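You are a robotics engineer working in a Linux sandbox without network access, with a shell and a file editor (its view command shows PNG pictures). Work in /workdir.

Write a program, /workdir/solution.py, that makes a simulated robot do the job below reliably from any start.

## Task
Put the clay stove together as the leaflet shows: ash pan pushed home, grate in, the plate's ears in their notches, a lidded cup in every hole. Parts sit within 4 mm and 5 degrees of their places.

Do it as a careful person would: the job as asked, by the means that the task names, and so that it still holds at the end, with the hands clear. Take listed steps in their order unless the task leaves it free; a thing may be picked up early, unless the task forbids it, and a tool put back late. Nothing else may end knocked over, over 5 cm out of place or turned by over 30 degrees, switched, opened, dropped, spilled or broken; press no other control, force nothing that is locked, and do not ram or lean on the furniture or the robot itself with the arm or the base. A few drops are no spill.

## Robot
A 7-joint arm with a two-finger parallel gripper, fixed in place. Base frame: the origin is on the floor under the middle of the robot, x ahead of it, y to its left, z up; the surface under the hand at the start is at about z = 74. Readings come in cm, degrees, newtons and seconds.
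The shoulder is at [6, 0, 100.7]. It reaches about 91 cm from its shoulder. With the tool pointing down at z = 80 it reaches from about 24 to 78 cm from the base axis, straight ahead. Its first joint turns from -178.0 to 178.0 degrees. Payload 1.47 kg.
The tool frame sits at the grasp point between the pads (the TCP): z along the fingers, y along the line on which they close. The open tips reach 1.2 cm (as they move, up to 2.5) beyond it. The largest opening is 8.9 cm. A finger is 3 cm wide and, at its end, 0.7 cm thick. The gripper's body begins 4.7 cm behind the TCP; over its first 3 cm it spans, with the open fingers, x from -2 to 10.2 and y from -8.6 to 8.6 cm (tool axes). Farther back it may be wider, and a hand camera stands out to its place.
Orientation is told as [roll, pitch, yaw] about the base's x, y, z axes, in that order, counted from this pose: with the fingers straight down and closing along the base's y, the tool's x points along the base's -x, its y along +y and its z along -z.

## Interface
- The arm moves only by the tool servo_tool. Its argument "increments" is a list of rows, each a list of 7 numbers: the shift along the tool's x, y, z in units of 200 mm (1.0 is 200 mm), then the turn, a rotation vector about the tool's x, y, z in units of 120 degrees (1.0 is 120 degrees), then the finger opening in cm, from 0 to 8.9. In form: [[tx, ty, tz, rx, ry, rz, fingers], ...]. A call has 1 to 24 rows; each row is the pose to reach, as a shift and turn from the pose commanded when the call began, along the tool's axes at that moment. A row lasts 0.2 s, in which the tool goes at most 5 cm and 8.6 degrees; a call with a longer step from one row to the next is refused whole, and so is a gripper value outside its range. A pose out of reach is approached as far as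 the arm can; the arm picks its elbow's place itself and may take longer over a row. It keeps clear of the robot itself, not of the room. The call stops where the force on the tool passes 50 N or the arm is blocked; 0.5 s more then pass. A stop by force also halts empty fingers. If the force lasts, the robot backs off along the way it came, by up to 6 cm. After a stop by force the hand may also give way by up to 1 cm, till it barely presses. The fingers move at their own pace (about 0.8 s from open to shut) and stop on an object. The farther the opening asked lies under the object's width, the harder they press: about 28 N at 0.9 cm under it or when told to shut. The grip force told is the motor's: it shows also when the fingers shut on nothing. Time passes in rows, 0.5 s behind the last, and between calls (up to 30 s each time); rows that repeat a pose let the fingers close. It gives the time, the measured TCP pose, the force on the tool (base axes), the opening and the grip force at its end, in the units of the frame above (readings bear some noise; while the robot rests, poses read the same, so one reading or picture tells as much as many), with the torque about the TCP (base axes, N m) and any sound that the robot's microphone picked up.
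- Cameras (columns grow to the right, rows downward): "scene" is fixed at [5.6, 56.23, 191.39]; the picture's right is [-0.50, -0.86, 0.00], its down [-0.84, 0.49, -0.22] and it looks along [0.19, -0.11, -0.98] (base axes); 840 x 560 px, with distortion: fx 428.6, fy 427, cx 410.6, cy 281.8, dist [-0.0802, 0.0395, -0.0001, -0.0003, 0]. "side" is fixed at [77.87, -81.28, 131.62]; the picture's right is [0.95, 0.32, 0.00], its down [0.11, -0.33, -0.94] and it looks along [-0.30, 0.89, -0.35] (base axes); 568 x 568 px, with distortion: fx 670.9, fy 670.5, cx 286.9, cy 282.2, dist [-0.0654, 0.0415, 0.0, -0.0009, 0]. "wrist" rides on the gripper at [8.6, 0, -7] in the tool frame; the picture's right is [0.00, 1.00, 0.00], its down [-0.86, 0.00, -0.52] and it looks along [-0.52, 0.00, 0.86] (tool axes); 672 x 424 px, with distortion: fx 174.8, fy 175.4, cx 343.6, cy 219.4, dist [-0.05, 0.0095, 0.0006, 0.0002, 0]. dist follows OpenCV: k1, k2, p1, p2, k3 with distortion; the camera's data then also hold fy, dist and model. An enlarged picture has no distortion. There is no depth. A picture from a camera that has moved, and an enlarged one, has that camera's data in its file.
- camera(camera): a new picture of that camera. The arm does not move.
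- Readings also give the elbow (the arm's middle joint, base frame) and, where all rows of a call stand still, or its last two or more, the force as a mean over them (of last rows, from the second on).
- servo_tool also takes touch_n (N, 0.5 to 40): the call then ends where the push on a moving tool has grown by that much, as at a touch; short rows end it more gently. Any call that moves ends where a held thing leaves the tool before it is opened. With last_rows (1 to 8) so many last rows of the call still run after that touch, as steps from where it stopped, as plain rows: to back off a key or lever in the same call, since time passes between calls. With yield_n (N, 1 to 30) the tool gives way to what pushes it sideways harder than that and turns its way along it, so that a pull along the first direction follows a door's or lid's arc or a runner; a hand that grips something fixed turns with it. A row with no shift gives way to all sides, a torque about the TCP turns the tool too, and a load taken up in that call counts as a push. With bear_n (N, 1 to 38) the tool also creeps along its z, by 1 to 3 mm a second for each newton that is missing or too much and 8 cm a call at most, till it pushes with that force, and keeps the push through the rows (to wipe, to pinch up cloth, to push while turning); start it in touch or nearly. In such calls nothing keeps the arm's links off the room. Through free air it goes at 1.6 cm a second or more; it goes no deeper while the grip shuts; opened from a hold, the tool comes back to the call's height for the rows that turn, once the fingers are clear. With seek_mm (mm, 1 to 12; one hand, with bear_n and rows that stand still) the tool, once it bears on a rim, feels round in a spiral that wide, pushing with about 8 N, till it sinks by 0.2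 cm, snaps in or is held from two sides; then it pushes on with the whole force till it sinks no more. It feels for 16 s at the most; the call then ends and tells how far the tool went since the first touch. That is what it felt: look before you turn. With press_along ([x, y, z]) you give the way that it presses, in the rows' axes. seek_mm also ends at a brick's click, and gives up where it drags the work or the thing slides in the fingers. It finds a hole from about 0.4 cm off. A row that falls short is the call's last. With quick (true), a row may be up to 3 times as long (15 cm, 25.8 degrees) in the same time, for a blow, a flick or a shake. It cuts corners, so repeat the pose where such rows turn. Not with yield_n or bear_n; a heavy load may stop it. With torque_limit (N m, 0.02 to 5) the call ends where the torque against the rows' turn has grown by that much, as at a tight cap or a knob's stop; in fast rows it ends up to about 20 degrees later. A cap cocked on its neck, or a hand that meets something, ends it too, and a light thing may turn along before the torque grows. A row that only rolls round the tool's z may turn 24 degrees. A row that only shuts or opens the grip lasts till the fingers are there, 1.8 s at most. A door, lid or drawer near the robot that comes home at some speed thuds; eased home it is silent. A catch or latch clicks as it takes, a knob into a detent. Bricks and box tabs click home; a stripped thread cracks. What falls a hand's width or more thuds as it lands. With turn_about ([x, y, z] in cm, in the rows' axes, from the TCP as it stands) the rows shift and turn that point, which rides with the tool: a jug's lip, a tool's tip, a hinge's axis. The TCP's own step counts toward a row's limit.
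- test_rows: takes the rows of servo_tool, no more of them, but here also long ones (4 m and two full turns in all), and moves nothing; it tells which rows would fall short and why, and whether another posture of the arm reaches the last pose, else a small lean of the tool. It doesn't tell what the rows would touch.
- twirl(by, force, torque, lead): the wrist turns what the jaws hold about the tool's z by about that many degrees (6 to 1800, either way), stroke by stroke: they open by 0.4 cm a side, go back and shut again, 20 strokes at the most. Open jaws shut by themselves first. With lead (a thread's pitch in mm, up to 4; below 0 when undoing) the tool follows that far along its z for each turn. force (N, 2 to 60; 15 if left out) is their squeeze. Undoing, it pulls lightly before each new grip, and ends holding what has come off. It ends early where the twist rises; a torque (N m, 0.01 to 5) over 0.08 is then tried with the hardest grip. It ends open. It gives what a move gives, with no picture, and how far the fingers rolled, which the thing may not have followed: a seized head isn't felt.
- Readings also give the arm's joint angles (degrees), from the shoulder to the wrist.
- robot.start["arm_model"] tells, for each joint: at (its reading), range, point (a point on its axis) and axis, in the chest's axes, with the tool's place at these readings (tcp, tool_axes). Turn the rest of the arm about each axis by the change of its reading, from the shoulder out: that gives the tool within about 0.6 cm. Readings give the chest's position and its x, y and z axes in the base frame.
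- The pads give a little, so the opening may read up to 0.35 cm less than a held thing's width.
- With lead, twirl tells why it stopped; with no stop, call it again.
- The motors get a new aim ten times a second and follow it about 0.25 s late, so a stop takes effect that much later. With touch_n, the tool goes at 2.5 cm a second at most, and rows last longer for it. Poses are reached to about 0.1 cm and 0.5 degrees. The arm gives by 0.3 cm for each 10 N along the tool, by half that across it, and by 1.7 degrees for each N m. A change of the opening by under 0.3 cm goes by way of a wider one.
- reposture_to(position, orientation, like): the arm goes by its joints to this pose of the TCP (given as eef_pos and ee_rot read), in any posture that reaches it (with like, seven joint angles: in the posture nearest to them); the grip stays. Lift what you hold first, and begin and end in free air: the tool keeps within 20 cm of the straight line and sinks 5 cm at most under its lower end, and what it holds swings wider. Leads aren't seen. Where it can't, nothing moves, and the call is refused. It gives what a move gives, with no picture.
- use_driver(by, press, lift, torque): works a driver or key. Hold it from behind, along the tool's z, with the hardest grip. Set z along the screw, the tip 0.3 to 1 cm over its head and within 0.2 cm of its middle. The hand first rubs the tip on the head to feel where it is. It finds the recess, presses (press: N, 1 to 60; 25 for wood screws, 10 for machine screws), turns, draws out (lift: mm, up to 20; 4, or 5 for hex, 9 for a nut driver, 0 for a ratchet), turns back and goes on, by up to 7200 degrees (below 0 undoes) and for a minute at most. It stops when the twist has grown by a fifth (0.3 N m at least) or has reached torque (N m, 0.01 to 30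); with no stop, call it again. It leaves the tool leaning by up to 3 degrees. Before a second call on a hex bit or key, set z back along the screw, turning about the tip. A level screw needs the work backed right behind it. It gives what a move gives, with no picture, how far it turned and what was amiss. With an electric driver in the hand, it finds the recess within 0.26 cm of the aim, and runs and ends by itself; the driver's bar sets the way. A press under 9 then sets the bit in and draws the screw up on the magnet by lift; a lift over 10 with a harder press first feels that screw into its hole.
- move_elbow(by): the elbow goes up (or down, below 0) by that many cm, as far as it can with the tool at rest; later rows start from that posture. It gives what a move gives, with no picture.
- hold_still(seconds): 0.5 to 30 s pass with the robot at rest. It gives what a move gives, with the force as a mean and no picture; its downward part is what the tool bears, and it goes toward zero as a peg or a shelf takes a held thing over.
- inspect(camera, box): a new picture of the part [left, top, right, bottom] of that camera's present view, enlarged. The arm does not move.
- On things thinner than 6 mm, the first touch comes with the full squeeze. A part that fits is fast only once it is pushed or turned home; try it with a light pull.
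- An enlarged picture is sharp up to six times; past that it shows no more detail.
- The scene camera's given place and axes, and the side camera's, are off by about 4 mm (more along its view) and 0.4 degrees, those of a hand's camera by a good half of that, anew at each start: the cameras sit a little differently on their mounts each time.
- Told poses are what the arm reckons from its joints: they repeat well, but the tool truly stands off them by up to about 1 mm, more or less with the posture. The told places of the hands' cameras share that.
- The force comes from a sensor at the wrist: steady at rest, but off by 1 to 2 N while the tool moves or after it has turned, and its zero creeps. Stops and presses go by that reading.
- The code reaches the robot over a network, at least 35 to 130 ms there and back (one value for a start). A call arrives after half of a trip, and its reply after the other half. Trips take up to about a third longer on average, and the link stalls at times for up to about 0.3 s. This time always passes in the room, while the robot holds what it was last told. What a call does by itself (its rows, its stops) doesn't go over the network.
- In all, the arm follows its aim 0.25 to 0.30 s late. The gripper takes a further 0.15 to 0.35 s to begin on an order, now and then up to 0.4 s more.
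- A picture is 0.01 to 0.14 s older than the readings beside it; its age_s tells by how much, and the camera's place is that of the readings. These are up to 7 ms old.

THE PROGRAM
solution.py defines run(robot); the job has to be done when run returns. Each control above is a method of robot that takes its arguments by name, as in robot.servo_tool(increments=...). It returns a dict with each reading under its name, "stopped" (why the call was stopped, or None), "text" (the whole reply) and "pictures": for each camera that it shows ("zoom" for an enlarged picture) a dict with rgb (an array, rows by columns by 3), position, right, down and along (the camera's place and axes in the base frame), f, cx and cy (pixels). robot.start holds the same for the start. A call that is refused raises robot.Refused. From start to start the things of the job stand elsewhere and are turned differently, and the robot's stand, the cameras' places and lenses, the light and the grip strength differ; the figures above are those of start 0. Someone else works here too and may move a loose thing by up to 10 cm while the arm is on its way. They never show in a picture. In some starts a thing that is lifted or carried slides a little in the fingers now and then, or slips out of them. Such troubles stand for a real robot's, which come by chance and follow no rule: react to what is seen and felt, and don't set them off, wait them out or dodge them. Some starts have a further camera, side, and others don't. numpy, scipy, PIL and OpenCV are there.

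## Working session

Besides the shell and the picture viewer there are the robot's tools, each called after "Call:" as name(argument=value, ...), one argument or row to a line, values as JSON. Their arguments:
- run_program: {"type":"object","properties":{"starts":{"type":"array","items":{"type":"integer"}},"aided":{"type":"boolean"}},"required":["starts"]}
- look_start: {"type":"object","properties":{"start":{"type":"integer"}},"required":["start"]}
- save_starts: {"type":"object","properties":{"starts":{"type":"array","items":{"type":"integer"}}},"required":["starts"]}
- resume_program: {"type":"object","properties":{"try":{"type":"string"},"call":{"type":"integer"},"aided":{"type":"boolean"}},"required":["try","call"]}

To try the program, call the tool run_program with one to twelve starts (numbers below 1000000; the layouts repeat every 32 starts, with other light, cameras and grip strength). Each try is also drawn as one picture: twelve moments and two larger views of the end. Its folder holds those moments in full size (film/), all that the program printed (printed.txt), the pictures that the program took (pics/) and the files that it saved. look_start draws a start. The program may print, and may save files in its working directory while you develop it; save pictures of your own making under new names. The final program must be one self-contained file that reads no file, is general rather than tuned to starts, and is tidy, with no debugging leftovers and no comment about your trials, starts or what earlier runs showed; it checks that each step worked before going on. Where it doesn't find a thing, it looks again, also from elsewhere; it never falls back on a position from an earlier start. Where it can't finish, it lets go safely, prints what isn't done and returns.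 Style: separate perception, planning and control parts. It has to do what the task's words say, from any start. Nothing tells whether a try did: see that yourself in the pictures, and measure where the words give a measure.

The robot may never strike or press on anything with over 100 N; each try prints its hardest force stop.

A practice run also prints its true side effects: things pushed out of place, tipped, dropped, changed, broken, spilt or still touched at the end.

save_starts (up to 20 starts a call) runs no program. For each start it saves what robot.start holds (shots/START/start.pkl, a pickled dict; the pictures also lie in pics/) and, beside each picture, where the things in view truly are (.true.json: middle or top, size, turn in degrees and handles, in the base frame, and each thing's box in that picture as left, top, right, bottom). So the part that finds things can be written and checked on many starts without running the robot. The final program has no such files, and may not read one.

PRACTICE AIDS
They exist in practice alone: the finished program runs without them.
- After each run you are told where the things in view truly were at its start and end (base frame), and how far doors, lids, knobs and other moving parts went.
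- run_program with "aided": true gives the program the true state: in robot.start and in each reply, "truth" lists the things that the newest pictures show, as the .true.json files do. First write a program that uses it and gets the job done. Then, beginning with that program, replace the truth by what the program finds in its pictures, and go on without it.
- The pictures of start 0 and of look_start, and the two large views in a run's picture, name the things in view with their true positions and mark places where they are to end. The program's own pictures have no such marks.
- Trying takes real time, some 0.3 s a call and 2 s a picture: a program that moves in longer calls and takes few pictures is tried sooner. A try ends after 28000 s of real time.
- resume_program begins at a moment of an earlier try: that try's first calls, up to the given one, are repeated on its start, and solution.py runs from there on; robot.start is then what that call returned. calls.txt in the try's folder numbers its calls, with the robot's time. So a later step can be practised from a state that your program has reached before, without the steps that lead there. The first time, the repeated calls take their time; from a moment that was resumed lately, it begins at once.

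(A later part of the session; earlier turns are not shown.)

```bash
cd /workdir; cat src/b_perception.py
```

```text
# ======================================================================================
# Perception
# ======================================================================================


def told_place(picture):
    """The pose of a picture's camera, as the robot tells it."""
    pose = frame(picture["position"])
    pose[:3, :3] = np.stack([picture[axis] for axis in ("right", "down", "along")], 1)
    return pose


class Lens:
    """A camera's optics."""

    def __init__(self, picture):
        self.focal = np.array([picture["f"], picture.get("fy", picture["f"])])
        self.centre = np.array([picture["cx"], picture["cy"]])
        self.distortion = picture.get("dist", np.zeros(5))
        self.size = np.array(picture["rgb"].shape[1::-1])

    def pixels(self, points):
        """Where points given in the camera's own frame lie in the picture."""
        k1, k2, p1, p2, k3 = self.distortion
        depth = np.maximum(points[..., 2], 0.01)
        x, y = points[..., 0] / depth, points[..., 1] / depth
        r2 = x * x + y * y
        gain = 1 + r2 * (k1 + r2 * (k2 + r2 * k3))
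        bent = np.stack([x * gain + 2 * p1 * x * y + p2 * (r2 + 2 * x * x),
                         y * gain + p1 * (r2 + 2 * y * y) + 2 * p2 * x * y], -1)
        bent /= np.maximum(1, np.abs(bent).max(-1, keepdims=True) / 10)
        return bent * self.focal + self.centre


def hues(rgb):
    """The redness, yellowness and brightness of colours."""
    return np.log(np.maximum(rgb, 1)) @ np.float32([[1, 0, 0], [-1, 1, 1], [0, -1, 0]])


class View(Lens):
    """A picture, its camera's pose, and which of its pixels nothing known hides."""

    def __init__(self, picture, pose):
        super().__init__(picture)
        self.pose = pose
        self.image = cv2.GaussianBlur(np.asarray(picture["rgb"], np.float32), (0, 0), 0.8) + 8
        self.colour = hues(self.image)
        self.clear = np.ones(self.size[::-1], np.uint8)

    def project(self, points):
        return self.pixels(moved(inverse(self.pose), points))

    def covered_by(self, points):
        """The pixels that the convex body spanned by these points covers."""
        corners = cv2.convexHull(self.project(points).round().astype(np.int32))
        return cv2.fillConvexPoly(np.zeros_like(self.clear), corners, 1) > 0

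    def hide(self, points):
        self.clear[self.covered_by(points)] = 0

    def hide_part(self, kind, pose):
        for solid in kind.solids:
            self.hide(moved(pose, solid + 0.3 * unit(solid - solid.mean(0))))

    def read(self, image, pixels):
        """An image's values at these pixels; 0 outside it."""
        index = pixels.round().astype(int)
        inside = ((index >= 0) & (index < self.size)).all(-1)
        index[~inside] = 0
        values = image[index[..., 1], index[..., 0]]
        values[~inside] = 0
        return values

    @cached_property
    def material(self):
        """The material that each pixel shows, judged against the colour of the table's wood."""
        red, yellow, _ = cv2.split(self.colour)
        woody = (red > 0.04) & (red < 0.34) & (yellow > 0.18) & (yellow > red - 0.04) & (self.clear > 0)
        wood = np.median(self.colour[woody] if woody.any() else self.colour.reshape(-1, 3), axis=0)
        red, yellow, bright = cv2.split(self.colour - wood)
        return np.select([red > 0.13, (bright < -0.5) & (yellow < -0.1), red + yellow < -0.27],
                         [CLAY, BLACK, GREY], WOOD).astype(np.uint8)

    def materials(self, points):
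        """The material that shows at each point; 0 where it is out of sight."""
        return self.read(self.material * self.clear, self.project(points))


# ---- Finding things by their colours ----


def colour_match(view, colours, places):
    """How well a view agrees with a thing at each place (x, y, z, yaw), from 0 to 1."""
    yaws = np.radians(places[:, 3:])
    cos, sin = np.cos(yaws), np.sin(yaws)
    total = np.zeros(len(places))
    for points, wanted in colours:
        x, y, z = points.T
        seen = view.materials(places[:, None, :3]
                              + np.stack([cos * x - sin * y, sin * x + cos * y, z + 0 * cos], -1))
        total += ((seen & wanted) > 0).sum(1) / np.maximum((seen > 0).sum(1), 0.6 * len(points))
    return total / len(colours)


def best_place(view, kind, place, step):
    """Refines a place: the middle of the places around it that match best."""
    for scale in (1.0, 0.4):
        shifts = np.linspace(-step, step, 7) * scale
        turns = np.linspace(-9, 9, 7) * scale if kind.period else [0]
        places = place + np.insert(lattice(shifts, shifts, turns), 2, 0, axis=1)
        scores = colour_match(view, kind.colours, places)
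        place = places[scores > scores.max() - 0.01].mean(0)
    return place, scores.max()


def spot(view, kind, centre, reach, least=0.84):
    """The poses, best first, at which a view shows things of a kind within reach of a point."""
    step = 0.8 if kind in SMALL_KINDS else 1.5
    points = level_grid((*centre[:2], TABLE_Z), reach, step).reshape(-1, 3)
    sight = view.pose[:3, 3] - points
    points = points[(sight[:, 2] > 0.52 * np.linalg.norm(sight, axis=1))]
    nearest, wanted = min(((point, wanted) for group, wanted in kind.colours for point in group),
                          key=lambda sample: np.hypot(*sample[0][:2]))
    around = view.materials(points[:, None] + ring(np.hypot(*nearest[:2]), nearest[2], 6))
    points = points[(around & wanted).any(1)]
    if kind is LEAFLET:
        points = points[(view.materials(points[:, None] + ring(1.5, 0, 6)) == WOOD).any(1)]
    if not len(points):
        return []
    batches = [np.c_[points, np.full(len(points), yaw)] for yaw in np.arange(0, kind.period or 1, 10)]
    places = np.vstack(batches)
    scores = np.concatenate([colour_match(view, kind.colours, batch) for batch in batches])
    found = []
    for _ in range(3 * kind.count + 3):
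        if scores.max() < least - 0.2:
            break
        seed = places[scores.argmax()]
        scores[np.linalg.norm(places[:, :2] - seed[:2], axis=1) < 3.5] = 0
        found.append(best_place(view, kind, seed, step))
    poses = []
    for place, score in sorted(found, key=lambda find: -find[1]):
        if score >= least and all(apart(upright(*place), pose) > 4 for pose in poses):
            poses.append(upright(*place))
    if kind in SMALL_KINDS:
        poses = [pose for pose in poses if is_lid_coloured(view, pose) == (kind is LID)]
    return poses[:kind.count]


def is_lid_coloured(view, pose):
    """Lids are of a paler and yellower clay than cups."""
    def colour(points, material):
        colours = view.read(view.colour, view.project(points))
        shown = view.materials(points) == material
        return np.median(colours[shown] if shown.any() else colours, axis=0)

    inside, outside = colour(moved(pose, ring(1.5, 1.5, 24)), CLAY), colour(moved(pose, ring(3.9, 1.0, 24)), WOOD)
    return (inside - outside) @ [0, 1, 0.4] > -0.16


def wood_around(view, pose):
    """Points of the bare wooden surface on which a thing stands."""
    points = level_grid(pose[:3, 3], 110, 1.0)
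    labels = ndimage.label(ndimage.binary_opening(view.materials(points) == WOOD, np.ones((3, 3))))[0]
    near = labels[(labels > 0) & (np.linalg.norm(points - pose[:3, 3], axis=2) < 24)]
    return points[np.isin(labels, near)]


def patches(view, kind, centre, reach):
    """The middles, largest first, of patches that may be parts of a kind lying at a centre's height."""
    step = 0.3
    points = level_grid(centre, reach, step)
    labels, count = ndimage.label(ndimage.binary_opening(view.materials(points) & kind.material, np.ones((4, 4))))
    sizes = np.bincount(labels.ravel()) * (step / kind.radius) ** 2
    return [points[labels == label].mean(0) for label in np.argsort(-sizes) if label and 0.4 < sizes[label] < 7]


# ---- Finding how a fallen part lies ----


def fit_silhouette(views, kind, centre, heights):
    """The pose near a point that best explains a part's silhouettes, and the share of them it explains.

    The part's lowest point lies between the two `heights`.
    """
    step, slack = kind.radius / 25, 2 + kind.radius / 3
    points = level_grid(centre, 2 * kind.radius + slack, step)
    votes = [np.where(seen & kind.material, 1.0, -1.0 * (seen > 0))
             for seen in (view.materials(points) for view in views)]
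    corners, middle = kind.corners, kind.middle

    def pose_for(values):
        x, y, bottom, tilt, direction, yaw = values
        pose = upright(x, y, 0, direction) @ frame(turn=(0, tilt, 0)) @ upright(0, 0, 0, yaw - direction)
        pose = pose @ frame(-middle)
        return raised(pose, bottom - moved(pose, corners)[:, 2].min())

    def votes_under(pose):
        for view, vote in zip(views, votes):
            eye, shadow = view.pose[:3, 3], np.zeros(vote.shape, np.uint8)
            for solid in kind.solids:
                rays = moved(pose, solid) - eye
                cells = (eye + rays * (centre[2] - eye[2]) / rays[:, 2:] - points[0, 0]) / step
                cv2.fillConvexPoly(shadow, cv2.convexHull(np.int32(cells[:, 1::-1].round())), 1)
            yield vote[shadow > 0]

    bounds = [(centre[0] - slack, centre[0] + slack), (centre[1] - slack, centre[1] + slack), heights]
    fits = [differential_evolution(lambda values: -sum(vote.sum() for vote in votes_under(pose_for(values))),
                                   bounds + [tilts, (0, 400), (0, kind.period)],
                                   popsize=10, maxiter=50, tol=0.003, polish=False, seed=0)
            for tilts in ([(0, 60), (60, 120), (120, 180)] if kind in SMALL_KINDS else [(0, 15), (0, 50)])]
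    pose = pose_for(min(fits, key=lambda fit: fit.fun).x)
    under = np.concatenate(list(votes_under(pose)))
    return pose, (under > 0).sum() / max((under != 0).sum(), 0.35 * len(under), 1)


def right_way_round(views, pose):
    """A cup has nearly the same silhouettes either way up; whether its mouth shows decides."""
    flipped = pose @ frame(CUP.middle, (180, 0, 0)) @ frame(-CUP.middle)
    mouth_up, mouth_down = sorted((pose, flipped), key=tilt_of)
    if tilt_of(mouth_up) > 50:
        return pose
    mouth_up = measure(views, CUP_EDGES, mouth_up, UNSETTLED)[0]
    return mouth_up if measure(views, MOUTH_EDGES, mouth_up, [0.03] * 6, 0.15)[1] > 0.5 else mouth_down


# ---- Measuring poses by their edges ----


def fall_along(profiles):
    return ndimage.correlate1d(profiles, [0.25, 0.4, 0.35, 0, -0.35, -0.4, -0.25], axis=1)


def steepest_near(profiles, peaks):
    """For each profile of colours: where the change that shows at its peak is steepest."""
    rows = np.arange(len(peaks))
    fall = fall_along(profiles)[rows[:, None], peaks[:, None] + np.arange(-5, 6)]
    slope = np.einsum("nsc,nc->ns", fall, fall[:, 5])
    best = 1 + slope[:, 1:-1].argmax(1)
    before, top, after = (slope[rows, best + k] for k in (-1, 0, 1))
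    return peaks + best - 5 + np.clip(0.5 * (before - after) / (before - 2 * top + after - 1e-6), -0.5, 0.5)


def find_edges(view, edges, pose, reach):
    """Seeks the edges of a part at `pose`, in the camera's frame, up to `reach` to either side.

    Gives the points whose edge was found, the normals of the planes through the camera in which
    these edges lie, and the number of points that ought to be in sight.
    """
    points, tangents = moved(pose, edges["point"]), edges["tangent"] @ pose[:3, :3].T
    outward = np.cross(tangents, pose[:3, 2])
    facing = -(outward * unit(points)).sum(1)
    across = unit(np.cross(tangents, points))
    across *= np.sign((across * outward).sum(1))[:, None]
    ends = points[:, None] + across[:, None] * np.array([-0.1, 0, 0.1])[:, None]
    shown = (((edges["side"] == ALWAYS) | (edges["side"] * facing > 0.03))
             & view.read(view.clear, view.pixels(ends)).all(1))
    if not shown.any():
        return np.zeros((0, 3)), np.zeros((0, 3)), 0
    edges, points, tangents, across = edges[shown], points[shown], tangents[shown], across[shown]

    step = np.maximum(reach / 12, 0.7 * points[:, 2] / view.focal[0])
    offsets = step[:, None] * np.arange(-20, 21)
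    profile, clear = 0, True
    for along in (-0.08, -0.04, 0, 0.04, 0.08):
        pixels = view.pixels((points + along * tangents)[:, None] + offsets[..., None] * across[:, None])
        profile = profile + cv2.remap(view.image, pixels.astype(np.float32), None, cv2.INTER_LINEAR) / 5
        clear = clear & (view.read(view.clear, pixels) > 0)
    strength = np.einsum("nsc,nkc->nsk", fall_along(hues(profile)), edges["cue"]).max(2)
    is_peak = ((strength >= ndimage.maximum_filter1d(strength, 3, axis=1)) & (strength > 0.06)
               & ndimage.minimum_filter1d(clear, 7, axis=1) & (np.abs(offsets) <= reach + 1.5 * step[:, None]))
    rows = np.flatnonzero(is_peak.any(1))
    peaks = np.where(is_peak, strength / (1 + 0.5 * (offsets / reach) ** 2), 0)[rows].argmax(1)
    offset = offsets[rows, 0] + step[rows] * steepest_near(profile[rows], peaks)
    seen = points[rows] + offset[:, None] * across[rows]
    return edges["point"][rows], unit(np.cross(seen, tangents[rows])), len(edges)


def fit_edges(views, edges, poses_for, spread, reach):
    """Finds the numbers for which the edges, at `poses_for(numbers)`, agree best with the views.

    `poses_for` gives a pose in each camera's frame; `spread` is the likely size of each number.
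    Gives the numbers and the share of the edge points in sight that agree with them.
    """
    spread = np.array(spread, float)
    scaled = np.zeros(len(spread))

    def misses(values):
        return np.concatenate([(moved(pose, points) * normals).sum(1)
                               for pose, (points, normals, _) in zip(poses_for(values * spread), found)])

    def residuals(values):
        miss = misses(values)
        return np.r_[miss / np.sqrt(1 + (3 * miss / reach) ** 2) / 0.06, values]

    for reach in np.geomspace(reach, 0.12, 4):
        found = [find_edges(view, edges, pose, reach) for view, pose in zip(views, poses_for(scaled * spread))]
        scaled = least_squares(residuals, scaled, method="lm", xtol=1e-4, ftol=1e-4).x
    in_sight = max(sum(count for _, _, count in found), 20)
    return scaled * spread, (np.abs(misses(scaled)) < 0.07).sum() / in_sight


STANDING = (1.0, 1.0, 0.01, 0.05, 0.05, 5.0)
SEATED = (0.2, 0.2, 0.01, 0.05, 0.05, 1.5)
SLIDING = (0.4, 0.6, 0.1, 1.5, 0.05, 2.0)
UNSETTLED = (0.5, 0.5, 0.3, 4.0, 4.0, 3.0)


def measure(views, edges, guess, spread=STANDING, reach=0.5, pivot=None):
    """The pose of a part near `guess`, and the share of its edges that bear it out.

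    `spread` is the likely shift and turn in the axes of `pivot`, or else of the part.
    """
    pivot = guess if pivot is None else pivot
    befores, after = [inverse(view.pose) @ pivot for view in views], inverse(pivot) @ guess
    change, share = fit_edges(views, edges, lambda v: [before @ frame(v[:3], v[3:]) @ after for before in befores],
                              spread, reach)
    return pivot @ frame(change[:3], change[3:]) @ after, share


def measure_empty_stove(view, guess):
    """The stove's pose in a view from above; its dark ash chamber tells where the door is."""
    centre = measure([view], RIM_EDGES, guess, reach=1.0)[0][:3, 3]
    places = np.array([[*centre, yaw] for yaw in range(0, 360, 2)])
    scores = ndimage.uniform_filter1d(colour_match(view, CHAMBER_COLOURS, places), 9, mode="wrap")
    return measure([view], STOVE.edges, upright(*places[scores.argmax()]))


def calibrate(views, stove):
    """From several wrist views of the stove: the camera's correction, the stove's pose, the agreement."""
    def poses_for(v):
        return [inverse(view.pose @ frame(v[:3], v[3:6])) @ stove @ upright(v[6], v[7], 0, v[8])
                for view in views]

    v, share = fit_edges(views, STOVE.edges, poses_for, [0.2, 0.2, 0.25, 0.25, 0.25, 0.25, 1, 1, 3], 0.7)
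    return frame(v[:3], v[3:6]), stove @ upright(v[6], v[7], 0, v[8]), share


def measure_held(view, kind, tool, hold):
    """The pose of a held part in the tool's frame; between the pads it can slide and swing."""
    pads = tool @ frame((0, 0, tip_depth(kind.grip.width) - 0.7))
    spread = (0.3, 0.05, 0.3, 0.5, 4.0, 0.5 if kind is PAN else 3.0)
    fits = []
    for swing, sink, slide in product((0, -10, 10), (0, 0.7), (0, -0.7, 0.7)):
        guess = pads @ frame((slide, 0, sink), (0, swing, 0)) @ inverse(pads) @ tool @ hold
        fits.append(measure([view], kind.edges, guess, spread, 0.5, pads))
        if fits[-1][1] > 0.6:
            break
    pose, share = max(fits, key=lambda fit: fit[1])
    return inverse(tool) @ pose, share


class Eyes:
    """Takes pictures with the scene camera and the wrist camera."""

    def __init__(self, robot, arm):
        self.robot, self.arm = robot, arm
        wrist = self._picture("wrist")
        self.wrist_lens = Lens(wrist)
        self.mount = inverse(arm.pose) @ told_place(wrist)
        self.scene_place = told_place(self._picture("scene"))

    def correct(self, mount_error, scene_offset):
        """Takes in how far off the wrist camera is mounted, and how far off the scene camera sees things."""
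        self.mount = self.mount @ mount_error
        self.scene_place = frame(scene_offset) @ self.scene_place

    def _picture(self, camera):
        return self.robot.camera(camera=camera)["pictures"][camera]

    def _without_hand(self, picture):
        view = View(picture, self.arm.pose @ self.mount)
        for box in finger_boxes(self.arm.opening) + [PALM_BOX]:
            view.hide(moved(self.arm.pose, box_points(box, 3.0, margin=0.08)))
        return view

    def scene(self):
        view = View(self._picture("scene"), self.scene_place)
        joints = [SHOULDER - [0, 0, 20], SHOULDER, self.arm.elbow, *moved(self.arm.pose, [(0, 0, -25), (2, 0, -5)])]
        for ends in zip(joints, joints[1:]):
            view.hide(np.vstack([end + ring(11, z) for end in ends for z in (-7, 7)]))
        return view

    def wrist(self):
        self.arm.settle()
        return self._without_hand(self._picture("wrist"))

    def close_up(self, points):
        """An enlarged wrist picture that takes in these points."""
        self.arm.settle()
        lens = self.wrist_lens
        pixels = lens.pixels(moved(inverse(self.arm.pose @ self.mount), points))
        low = np.clip(pixels.min(0) - 12, 0, lens.size - 60)
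        high = np.clip(pixels.max(0) + 12, low + 59, lens.size - 1)
        reply = self.robot.inspect(camera="wrist", box=[int(v) for v in (*low, *high)])
        return self._without_hand(reply["pictures"]["zoom"])


class World:
    """What is known of the table and of the things on it."""

    def __init__(self, centre):
        self.centre = centre
        self.stove = None
        self.leaflet = None
        self.table = np.zeros((0, 2), np.float32)
        self.parts = []

    def of(self, kind, seated=None):
        return [part for part in self.parts if part.kind is kind and seated in (None, part.seated)]

    def standing(self):
        """The parts that stand upright on the table."""
        return [part for part in self.parts if not (part.seated or part.astray)]

    def lacks(self, kind):
        return len(self.of(kind)) < kind.count

    def is_complete(self):
        return not (self.stove is None or self.leaflet is None or any(map(self.lacks, LOOSE_KINDS)))

    def inside_table(self, points):
        """How far each point lies from the table's nearest edge; below 0 beyond it."""
        sides = unit(np.roll(self.table, -1, axis=0) - self.table)
        offsets = points[..., None, :2] - self.table
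        return (sides[:, 0] * offsets[..., 1] - sides[:, 1] * offsets[..., 0]).min(-1)

    def survey(self, view):
        """Takes in a wide view: the stove, the leaflet, the table and the loose parts."""
        if self.stove is None:
            self.stove = next(iter(spot(view, STOVE, self.centre, 95)), None)
        if self.stove is None:
            return
        if self.leaflet is None:
            self.leaflet = next(iter(spot(view, LEAFLET, self.stove[:2, 3], 60)), None)
        outline = np.r_[self.table, wood_around(view, self.stove)[:, :2]].astype(np.float32)
        if len(outline) > 2:
            self.table = cv2.convexHull(outline)[:, 0]
            self.notice(view, self.stove[:2, 3], 85)

    def is_on_stove(self, pose):
        return pose[2, 3] > TABLE_Z + 4 and apart(pose, self.stove) < STOVE_RADIUS

    def _stove_body(self):
        return moved(self.stove, lathed((STOVE_RADIUS + 0.4, STOVE_HEIGHT), (9.2, 0)))

    def table_only(self, view):
        """Leaves out of a view what the stove and the leaflet cover."""
        view.hide(self._stove_body())
        if self.leaflet is not None:
            view.hide(moved(self.leaflet, on_leaflet(np.linspace(-21, 21, 9), np.linspace(0, 29.7, 7))))
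        return view

    def _hide_dark_clay(self, view):
        """Leaves out of a view the clay that is no yellower than the stove's; lids stay."""
        rim = moved(self.stove, ring(11.2, STOVE_HEIGHT, 60))
        rim, yellow = rim[view.materials(rim) == CLAY], view.colour[..., 1]
        if len(rim):
            dark = yellow < np.median(view.read(yellow, view.project(rim))) + 0.085
            view.clear[(view.material == CLAY) & dark] = 0

    def strays_only(self, view, kind, on_stove):
        """Leaves out of a view the known things that could be taken for a stray part, or hide one."""
        if not on_stove:
            self.table_only(view)
        elif kind is LID:
            self._hide_dark_clay(view)
        elif kind is CUP:
            plate = view.covered_by(moved(self.stove, lathed((10.3, STOVE_HEIGHT))))
            view.clear[view.covered_by(self._stove_body()) & ~plate] = 0
        for part in self.parts:
            if not part.astray and (part.kind is kind or not (on_stove and part.seated)):
                view.hide_part(part.kind, part.pose)
        return view

    def follow_stove(self, view):
        """Sees whether the stove has been moved, and with it all that sits in it."""
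        before = self.stove
        fits = [measure([view], STOVE.seated_edges, before)]
        if fits[0][1] < 0.5:
            fits += [measure([view], STOVE.seated_edges, upright(*pose[:3, 3], yaw_of(before) + turn), reach=1.0)
                     for pose in spot(view, STOVE, before[:2, 3], 14, least=0.75) for turn in range(-30, 31, 6)]
        pose, share = max(fits, key=lambda fit: fit[1])
        if share > 0.5 and apart(pose, before) > 0.4:
            self.stove = pose
            for part in self.parts:
                if part.seated:
                    part.pose = pose @ inverse(before) @ part.pose

    def notice(self, view, centre, reach):
        """Brings the loose parts within reach of a point up to date."""
        self.table_only(view)
        for part in self.standing():
            if (view.materials(moved(part.pose, part.kind.colours[0][0])) == WOOD).mean() > 0.6:
                self.parts.remove(part)
        for kind in LOOSE_KINDS:
            if len(self.of(kind, seated=True)) < kind.count:
                for pose in spot(view, kind, centre, reach):
                    if self.inside_table(moved(pose, kind.middle)) > -1:
                        self._enter(kind, pose)

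    def _enter(self, kind, pose):
        """Notes a part that is seen to stand at a pose, in place of what was thought to be there."""
        near = [part for part in self.parts if not part.seated and not self.is_on_stove(part.pose)
                and apart(part.pose, pose) < (14 if part.kind is kind and kind.count == 1 else 3.5)]
        known = next((part for part in near if part.kind is kind), None)
        if any(part.astray for part in near) or not (known or kind in SMALL_KINDS or self.lacks(kind)):
            return
        known = known or Part(kind, pose)
        known.pose = pose
        self.parts = [part for part in self.parts if part not in near] + [known]

    def shift(self, offset):
        """Moves all that is known by a level offset."""
        self.table = (self.table + offset[:2]).astype(np.float32)
        for pose in [self.stove, self.leaflet] + [part.pose for part in self.parts]:
            if pose is not None:
                pose[:2, 3] += offset[:2]
```

```bash
cd /workdir; cat src/c_planning.py
```

```text
# ======================================================================================
# Planning
# ======================================================================================

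ARM_FOLDED, ARM_STRETCHED = 15.0, 64.0     # the range of the wrist's distance from the shoulder
LEANS = (0, 10, -10, 20, 30, 38)
HEADING_STEP = 15
CARRY_HEIGHT = 5.5     # clears every part that lies on the table
CLASH = 100            # the cost of a pose in which the hand may touch something
RIGHTING_LEANS = (-35, -28, -20, -10, 0, 10, 20, 30, 40, 50, 58)
STANDOFF = 9.0         # from this far the fingers go straight at a stray part
ELBOW_ROOM = 13.0      # the free space that a stray part may need round it
DOOR_LEAN = -5         # keeps the palm off the stove's rim while the pan goes in


def twist_of(tool):
    """How far the hand is turned from the middle of its last joint's range."""
    return wrapped(yaw_of(tool) - bearing(tool[:3, 3] - SHOULDER))


def wrist_distance(tool):
    """The distance from the shoulder to the wrist's centre, which lies beside the tool's axis."""
    behind = tool[:3, 3] - 24.7 * tool[:3, 2] - SHOULDER
    along = behind @ tool[:3, 2]
    return np.hypot(along, np.linalg.norm(behind - along * tool[:3, 2]) - 7.6)


def within_reach(tool, margin=0.0):
    """A tool pose, shifted toward the shoulder or away from it if the arm would not get there."""
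    outward = unit((tool[:3, 3] - SHOULDER) * [1, 1, 0])
    for _ in range(4):
        distance = wrist_distance(tool)
        tool = frame(outward * (np.clip(distance, ARM_FOLDED + margin, ARM_STRETCHED - margin) - distance)) @ tool
    return tool


def strain(tool):
    """How awkward a pose is for the arm; infinite where it is out of reach."""
    distance, twist = wrist_distance(tool), abs(twist_of(tool))
    outward = tool[:2, 2] @ unit(tool[:2, 3] - SHOULDER[:2])
    if not ARM_FOLDED < distance < ARM_STRETCHED or outward > 0.7:     # the wrist would come near the table
        return np.inf
    return ((max(distance - 58, 22 - distance, 0) / 2.5) ** 2
            + (twist / 120) ** 2 + (max(twist - 130, 0) / 25) ** 2)


def grip_pose(pose, grip, heading, lean):
    """The tool pose that grips an upright part; leaning pads take it near their lowest corner."""
    sine = np.sin(np.radians(lean))
    contact = np.clip(1.7 * sine, -0.9, 0.9)
    point = moved(pose, grip.point) + [0, 0, (1.5 - abs(contact)) * abs(sine)]
    return hand_pose(point, heading, lean) @ frame((contact, 0, -tip_depth(grip.width)))


def squared(hold, grip):
    """A part's pose in the tool's frame once the pads have centred it and squared it to their faces."""
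    axis, point = hold[:3, 2], moved(hold, grip.point)
    turn = np.degrees(np.cross(axis, unit(axis * [1, 0, 1])))
    return frame(point * [1, 0, 1], turn) @ frame(-point) @ hold


def righting_lean(kind, hold):
    """The lean that sets a held part down most nearly upright, with the hand off the table; and its tilt then."""
    leans = np.arange(-50, 76)
    up = np.array([np.sin(np.radians(leans)), 0 * leans, -np.cos(np.radians(leans))])
    hand = np.vstack([box_points(box, 20) for box in [PALM_BOX] + UPPER_HAND_BOXES])
    gaps = (hand @ up).min(0) - (moved(hold, kind.corners) @ up).min(0)
    tilts = np.where(gaps > 0.8, np.degrees(np.arccos(np.clip(hold[:3, 2] @ up, -1, 1))), 360)
    return leans[tilts.argmin()], tilts.min()


def stray_grips(part):
    """The ways to hold a stray part: as usual unless it is tilted too far, or across its widest rim."""
    kind = part.kind
    if tilt_of(part.pose) < (35 if kind is CUP else 60):
        yield kind.grip
    if kind in SMALL_KINDS:
        point = moved(part.pose, kind.middle)
        point[2] = max(point[2] - 1.4, moved(part.pose, kind.corners)[:, 2].min() + 0.25)
        yield Grip(tuple(moved(inverse(part.pose), point)), 2 * kind.radius, CUP.grip.opening)


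def viewing_height(kind):
    """How far above its grip the wrist camera sees the whole of a part."""
    return 3 + 0.7 * kind.radius


def polar_pose(direction, distance, z, twist=0.0, lean=0.0, roll=0.0):
    """A tool pose told by its direction and distance from the shoulder."""
    position = moved(upright(*SHOULDER[:2], 0, direction), (distance, 0, z))
    return hand_pose(position, direction + twist, lean, roll)


class Planner:
    """Chooses grips, routes and free places among the things of a world."""

    def __init__(self, world):
        self.world = world

    def _columns(self, without):
        """The obstacles as upright columns: (x, y, top, bottom, radius)."""
        parts = [part for part in self.world.parts if part is not without]
        if self.world.stove is not None:
            parts.append(Part(STOVE, self.world.stove))
        columns = [(*moved(part.pose, (x, y, top)), part.pose[2, 3] + bottom, radius)
                   for part in parts for x, y, radius, bottom, top in part.kind.columns]
        columns += [(*moved(raised(part.pose, 4), part.kind.middle), TABLE_Z, part.kind.radius)
                    for part in parts if part.astray]
        return np.reshape(columns, (-1, 5))

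    def _gaps(self, points, without):
        """How far each point lies beside, above and below each obstacle."""
        columns = self._columns(without)
        beside = np.linalg.norm(points[:, None, :2] - columns[:, :2], axis=2) - columns[:, 4]
        above, below = points[:, 2:] - columns[:, 2], columns[:, 3] - points[:, 2:]
        if self.world.leaflet is None:
            return beside, above, below
        x, y, z = moved(inverse(self.world.leaflet), points).T
        half_width, depth, height = LEAFLET_CORNERS.max(0)
        return (np.c_[beside, np.max([abs(x) - half_width, -y, y - depth], axis=0) - 2.0],
                np.c_[above, z - height * np.clip((y + 2.0) / depth, 0, 1.1)], np.c_[below, -z])

    def clearance(self, points, without=None, beneath=False):
        """How far a body of these points lies from the nearest obstacle that reaches up to it.

        Unless it may lie `beneath` an obstacle, the way up from it has to be free as well.
        """
        beside, above, below = self._gaps(points, without)
        gaps = np.maximum(beside, np.maximum(above, below) if beneath else above)
        return gaps[:, above.min(0) < 0.25].min(initial=np.inf)

    def _cost(self, tool, part, opening=None, beneath=False):
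        """How awkward and cramped a pose is in which the hand takes or leaves a part."""
        cost = max(strain(tool), strain(raised(tool, viewing_height(part.kind))))
        if np.isfinite(cost):
            gap = self.clearance(moved(tool, hand_points(opening or part.kind.grip.opening)), part, beneath)
            cost += 4 * max(1.8 - gap, 0) ** 2 + (CLASH if gap < 0.2 else 0)
        return cost

    def _hidden_share(self, tool, part):
        """How much of what lies between the fingers is hidden from the camera as the hand hovers."""
        rays = np.linspace(moved(tool, ring(2.7, 2.5, 8)), moved(raised(tool, 3.3), CAMERA_PLACE), 10)
        inside = (np.max(self._gaps(rays.reshape(-1, 3), part), axis=0) < 0).any(1)
        return inside.reshape(rays.shape[:2]).any(0).mean()

    def _options(self, part, pose, lean):
        """The (cost, heading in the part's frame, tool pose) of each free way to grip a part at a pose."""
        turns = (-90, 90) if part.kind is PAN else range(0, 360, HEADING_STEP)
        tools = [grip_pose(pose, part.kind.grip, yaw_of(pose) + turn, lean) for turn in turns]
        options = [(self._cost(tool, part) + 20 * self._hidden_share(tool, part), turn, tool)
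                   for turn, tool in zip(turns, tools)]
        return [option for option in options if option[0] < CLASH]

    def grip_for(self, part, goal=None):
        """The best tool pose to take a part, and to bring it to a goal; None if one grip won't do."""
        best, least = None, np.inf
        for lean in LEANS:
            if abs(lean) / 8 < least:
                picks = self._options(part, part.pose, lean)
                pairs = zip(picks, picks) if goal is None else product(picks, self._options(part, goal, lean))
                for pick, put in pairs:
                    cost = pick[0] + put[0] + abs(lean) / 8 + abs(twist_of(pick[2]) - twist_of(put[2])) / 360
                    if cost < least and (pick[1] - put[1]) % (part.kind.period or HEADING_STEP) == 0:
                        best, least = pick[2], cost
        return best

    def first_of(self, parts):
        """Parts at arm's length go first, as a leaning hand needs the far holes; then those near the stove."""
        return min(parts, key=lambda part: apart(part.pose, self.world.stove)
                   - 10 * max(apart(part.pose, frame(SHOULDER)) - 70, 0))

    def door_grip(self, pan):
        """The tool pose to take the pan for the door, with the camera over its handle; or None."""
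        tool = grip_pose(pan.pose, PAN.grip, yaw_of(pan.pose) - 90, DOOR_LEAN)
        return tool if self._cost(tool, pan) < CLASH else None

    def righting_grip(self, part, grip):
        """The tool pose to take a stray part, leaning so that it can then be turned upright; or None."""
        def cost(tool):
            effort = (self._cost(tool, part, grip.opening, beneath=True)
                      + self._cost(backed(tool, STANDOFF), part, grip.opening))
            if effort >= CLASH:
                return np.inf
            hold = inverse(tool) @ part.pose
            return (effort + 150 * hold[1, 2] ** 2 + (righting_lean(part.kind, hold)[1] / 15) ** 2
                    + abs(hand_angles(tool)[1]) / 20)

        if part.kind is PAN:
            headings = yaw_of(part.pose) + np.array([-90, 90])
        else:
            headings = bearing(part.pose[:3, 2]) + np.arange(0, 360, HEADING_STEP)
        leans = RIGHTING_LEANS if part.kind in SMALL_KINDS else LEANS
        tool = min((grip_pose(part.pose, grip, *angles) for angles in product(headings, leans)), key=cost)
        return tool if np.isfinite(cost(tool)) else None

    def crowding(self, stray):
        """The standing part that hems in a stray part most, or None."""
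        def gap(part):
            return np.linalg.norm(moved(part.pose, part.kind.corners) - stray.pose[:3, 3], axis=1).min()

        return min((part for part in self.world.standing() if gap(part) < ELBOW_ROOM - 2), key=gap, default=None)

    def turned_for(self, part, hold, goal, tool):
        """Of the turns in which a held part fits its goal, the one that the hand gets to most easily."""
        def cost(pose):
            release = pose @ inverse(hold)
            return self._cost(release, part) + abs(twist_of(release) - twist_of(tool)) / 360

        yaws = range(0, 360, part.kind.period or HEADING_STEP)
        return min((goal @ upright(0, 0, 0, yaw) for yaw in yaws), key=cost)

    def _doorway_gap(self, points):
        """How far points lie from the strip before the door that the pan and the hand need."""
        x, y, _ = moved(inverse(self.world.stove), points).T
        return np.max([abs(x) - 7, -33 - y, y + 7], axis=0)

    def in_doorway(self):
        return [part for part in self.world.standing() if part.kind is not PAN
                and self._doorway_gap(moved(part.pose, part.kind.corners)).min() < 0]

    def _free_points(self, part):
        """Points of the table, best first, at which a part is out of the way and easy to reach."""
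        def distance(centre):
            return np.linalg.norm(points[:, :2] - centre[:2], axis=1)

        points = level_grid((*part.pose[:2, 3], TABLE_Z), 60, 2.0).reshape(-1, 3)
        gaps = [self._gaps(points, part)[0].min(1) - 2.8, self._doorway_gap(points) - 1,
                distance(self.world.stove[:, 3]) - STOVE_RADIUS - 7, self.world.inside_table(points) - 5]
        gaps += [distance(other.pose[:, 3]) - ELBOW_ROOM
                 for other in self.world.parts if other.astray and other is not part]
        spare = 6 if part.astray else 0
        cost = (distance(part.pose[:, 3]) + 30 * np.maximum(part.kind.radius + spare - np.min(gaps, axis=0), 0)
                + 5 * np.maximum(abs(distance(SHOULDER) - 47) - 15 + spare, 0))
        return points[np.argsort(cost)]

    def set_down_pose(self, part, hold):
        """The tool pose that sets a held part, as upright as can be, on a free place of the table."""
        lean, tilt = righting_lean(part.kind, hold)
        choices = []
        for point in self._free_points(part)[:200]:
            for twist in (-90, 90) if abs(lean) > max(LEANS) + 5 else (0, -45, 45, -90, 90):
                tool = hand_pose((0, 0, 0), bearing(point - SHOULDER) + twist, lean)
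                bottom = (*moved(tool @ hold, part.kind.middle)[:2], moved(tool @ hold, part.kind.corners)[:, 2].min())
                tool = frame(point - bottom) @ tool
                choices.append((self._cost(tool, part, WIDEST if tilt > 20 else None), tool))
            if min(cost for cost, _ in choices) < 5:
                break
        return min(choices, key=lambda choice: choice[0])[1]

    def lookout(self, point, height, twist=0.0, lean=0):
        """A tool pose from which the wrist camera looks at a point, if it can with this lean."""
        heading = bearing(point - SHOULDER) + twist
        tools = []
        for more, shift in product((0, 10, -10, 20, 30, 45), (0, -4)):
            tool = hand_pose(point, heading, lean + more) @ frame((shift, 0, -height))
            tool = raised(tool, max(self._safe_height(moved(tool, hand_points(WIDEST)), None), 0))
            tools.append((strain(tool) + abs(more) / 12 + abs(shift) / 3, tool))
        return within_reach(min(tools, key=lambda choice: choice[0])[1], 1.0)

    def route(self, start, goal, last_joint, opening, load=None, hold=None):
        """Poses from start to goal: round the shoulder, and up and down as the obstacles demand."""
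        def polar(tool, near_twist):
            offset = tool[:3, 3] - SHOULDER
            twist = near_twist + wrapped(twist_of(tool) - near_twist)
            return np.array([bearing(offset), np.hypot(*offset[:2]), z, twist, *hand_angles(tool)[1:]])

        z = min(start[2, 3], goal[2, 3])
        first, last = polar(start, -last_joint), polar(goal, 0.0)
        count = 2 + int(np.linalg.norm((last - first) * [0.7, 0.7, 0, 0.17, 0.3, 0.3]))
        level = [polar_pose(*values) for values in np.linspace(first, last, count)]
        level[1:-1] = [within_reach(tool, 2.0) for tool in level[1:-1]]
        body = hand_points(opening) if load is None else np.r_[hand_points(opening), moved(hold, load.kind.corners)]
        heights = np.array([self._safe_height(moved(tool, body), load) for tool in level])
        heights[[0, -1]] = np.maximum(heights[[0, -1]], [start[2, 3] - z, goal[2, 3] - z])
        heights = np.minimum(np.maximum.accumulate(heights), np.maximum.accumulate(heights[::-1])[::-1])
        heights = (heights - 1.5 * abs(np.arange(count) - np.arange(count)[:, None])).max(1)
        return [within_reach(raised(tool, height)) for tool, height in zip(level, heights)] + [goal]

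    def way_out(self, tool, body, direction, without=None):
        """The shift along a direction after which nothing overhangs a body that rides with the tool."""
        for length in np.arange(0, 15, 0.5):
            beside, _, below = self._gaps(moved(tool, body) + length * direction, without)
            if not ((beside < 0.5) & (below > 1.0)).any():
                break
        return length * direction

    def _safe_height(self, points, without):
        """How far these points have to be lifted to pass over everything near them."""
        beside, above, _ = self._gaps(points, without)
        return max(TABLE_Z + CARRY_HEIGHT - points[:, 2].min(), 2.0 - above[beside < 2.5].min(initial=np.inf))
```

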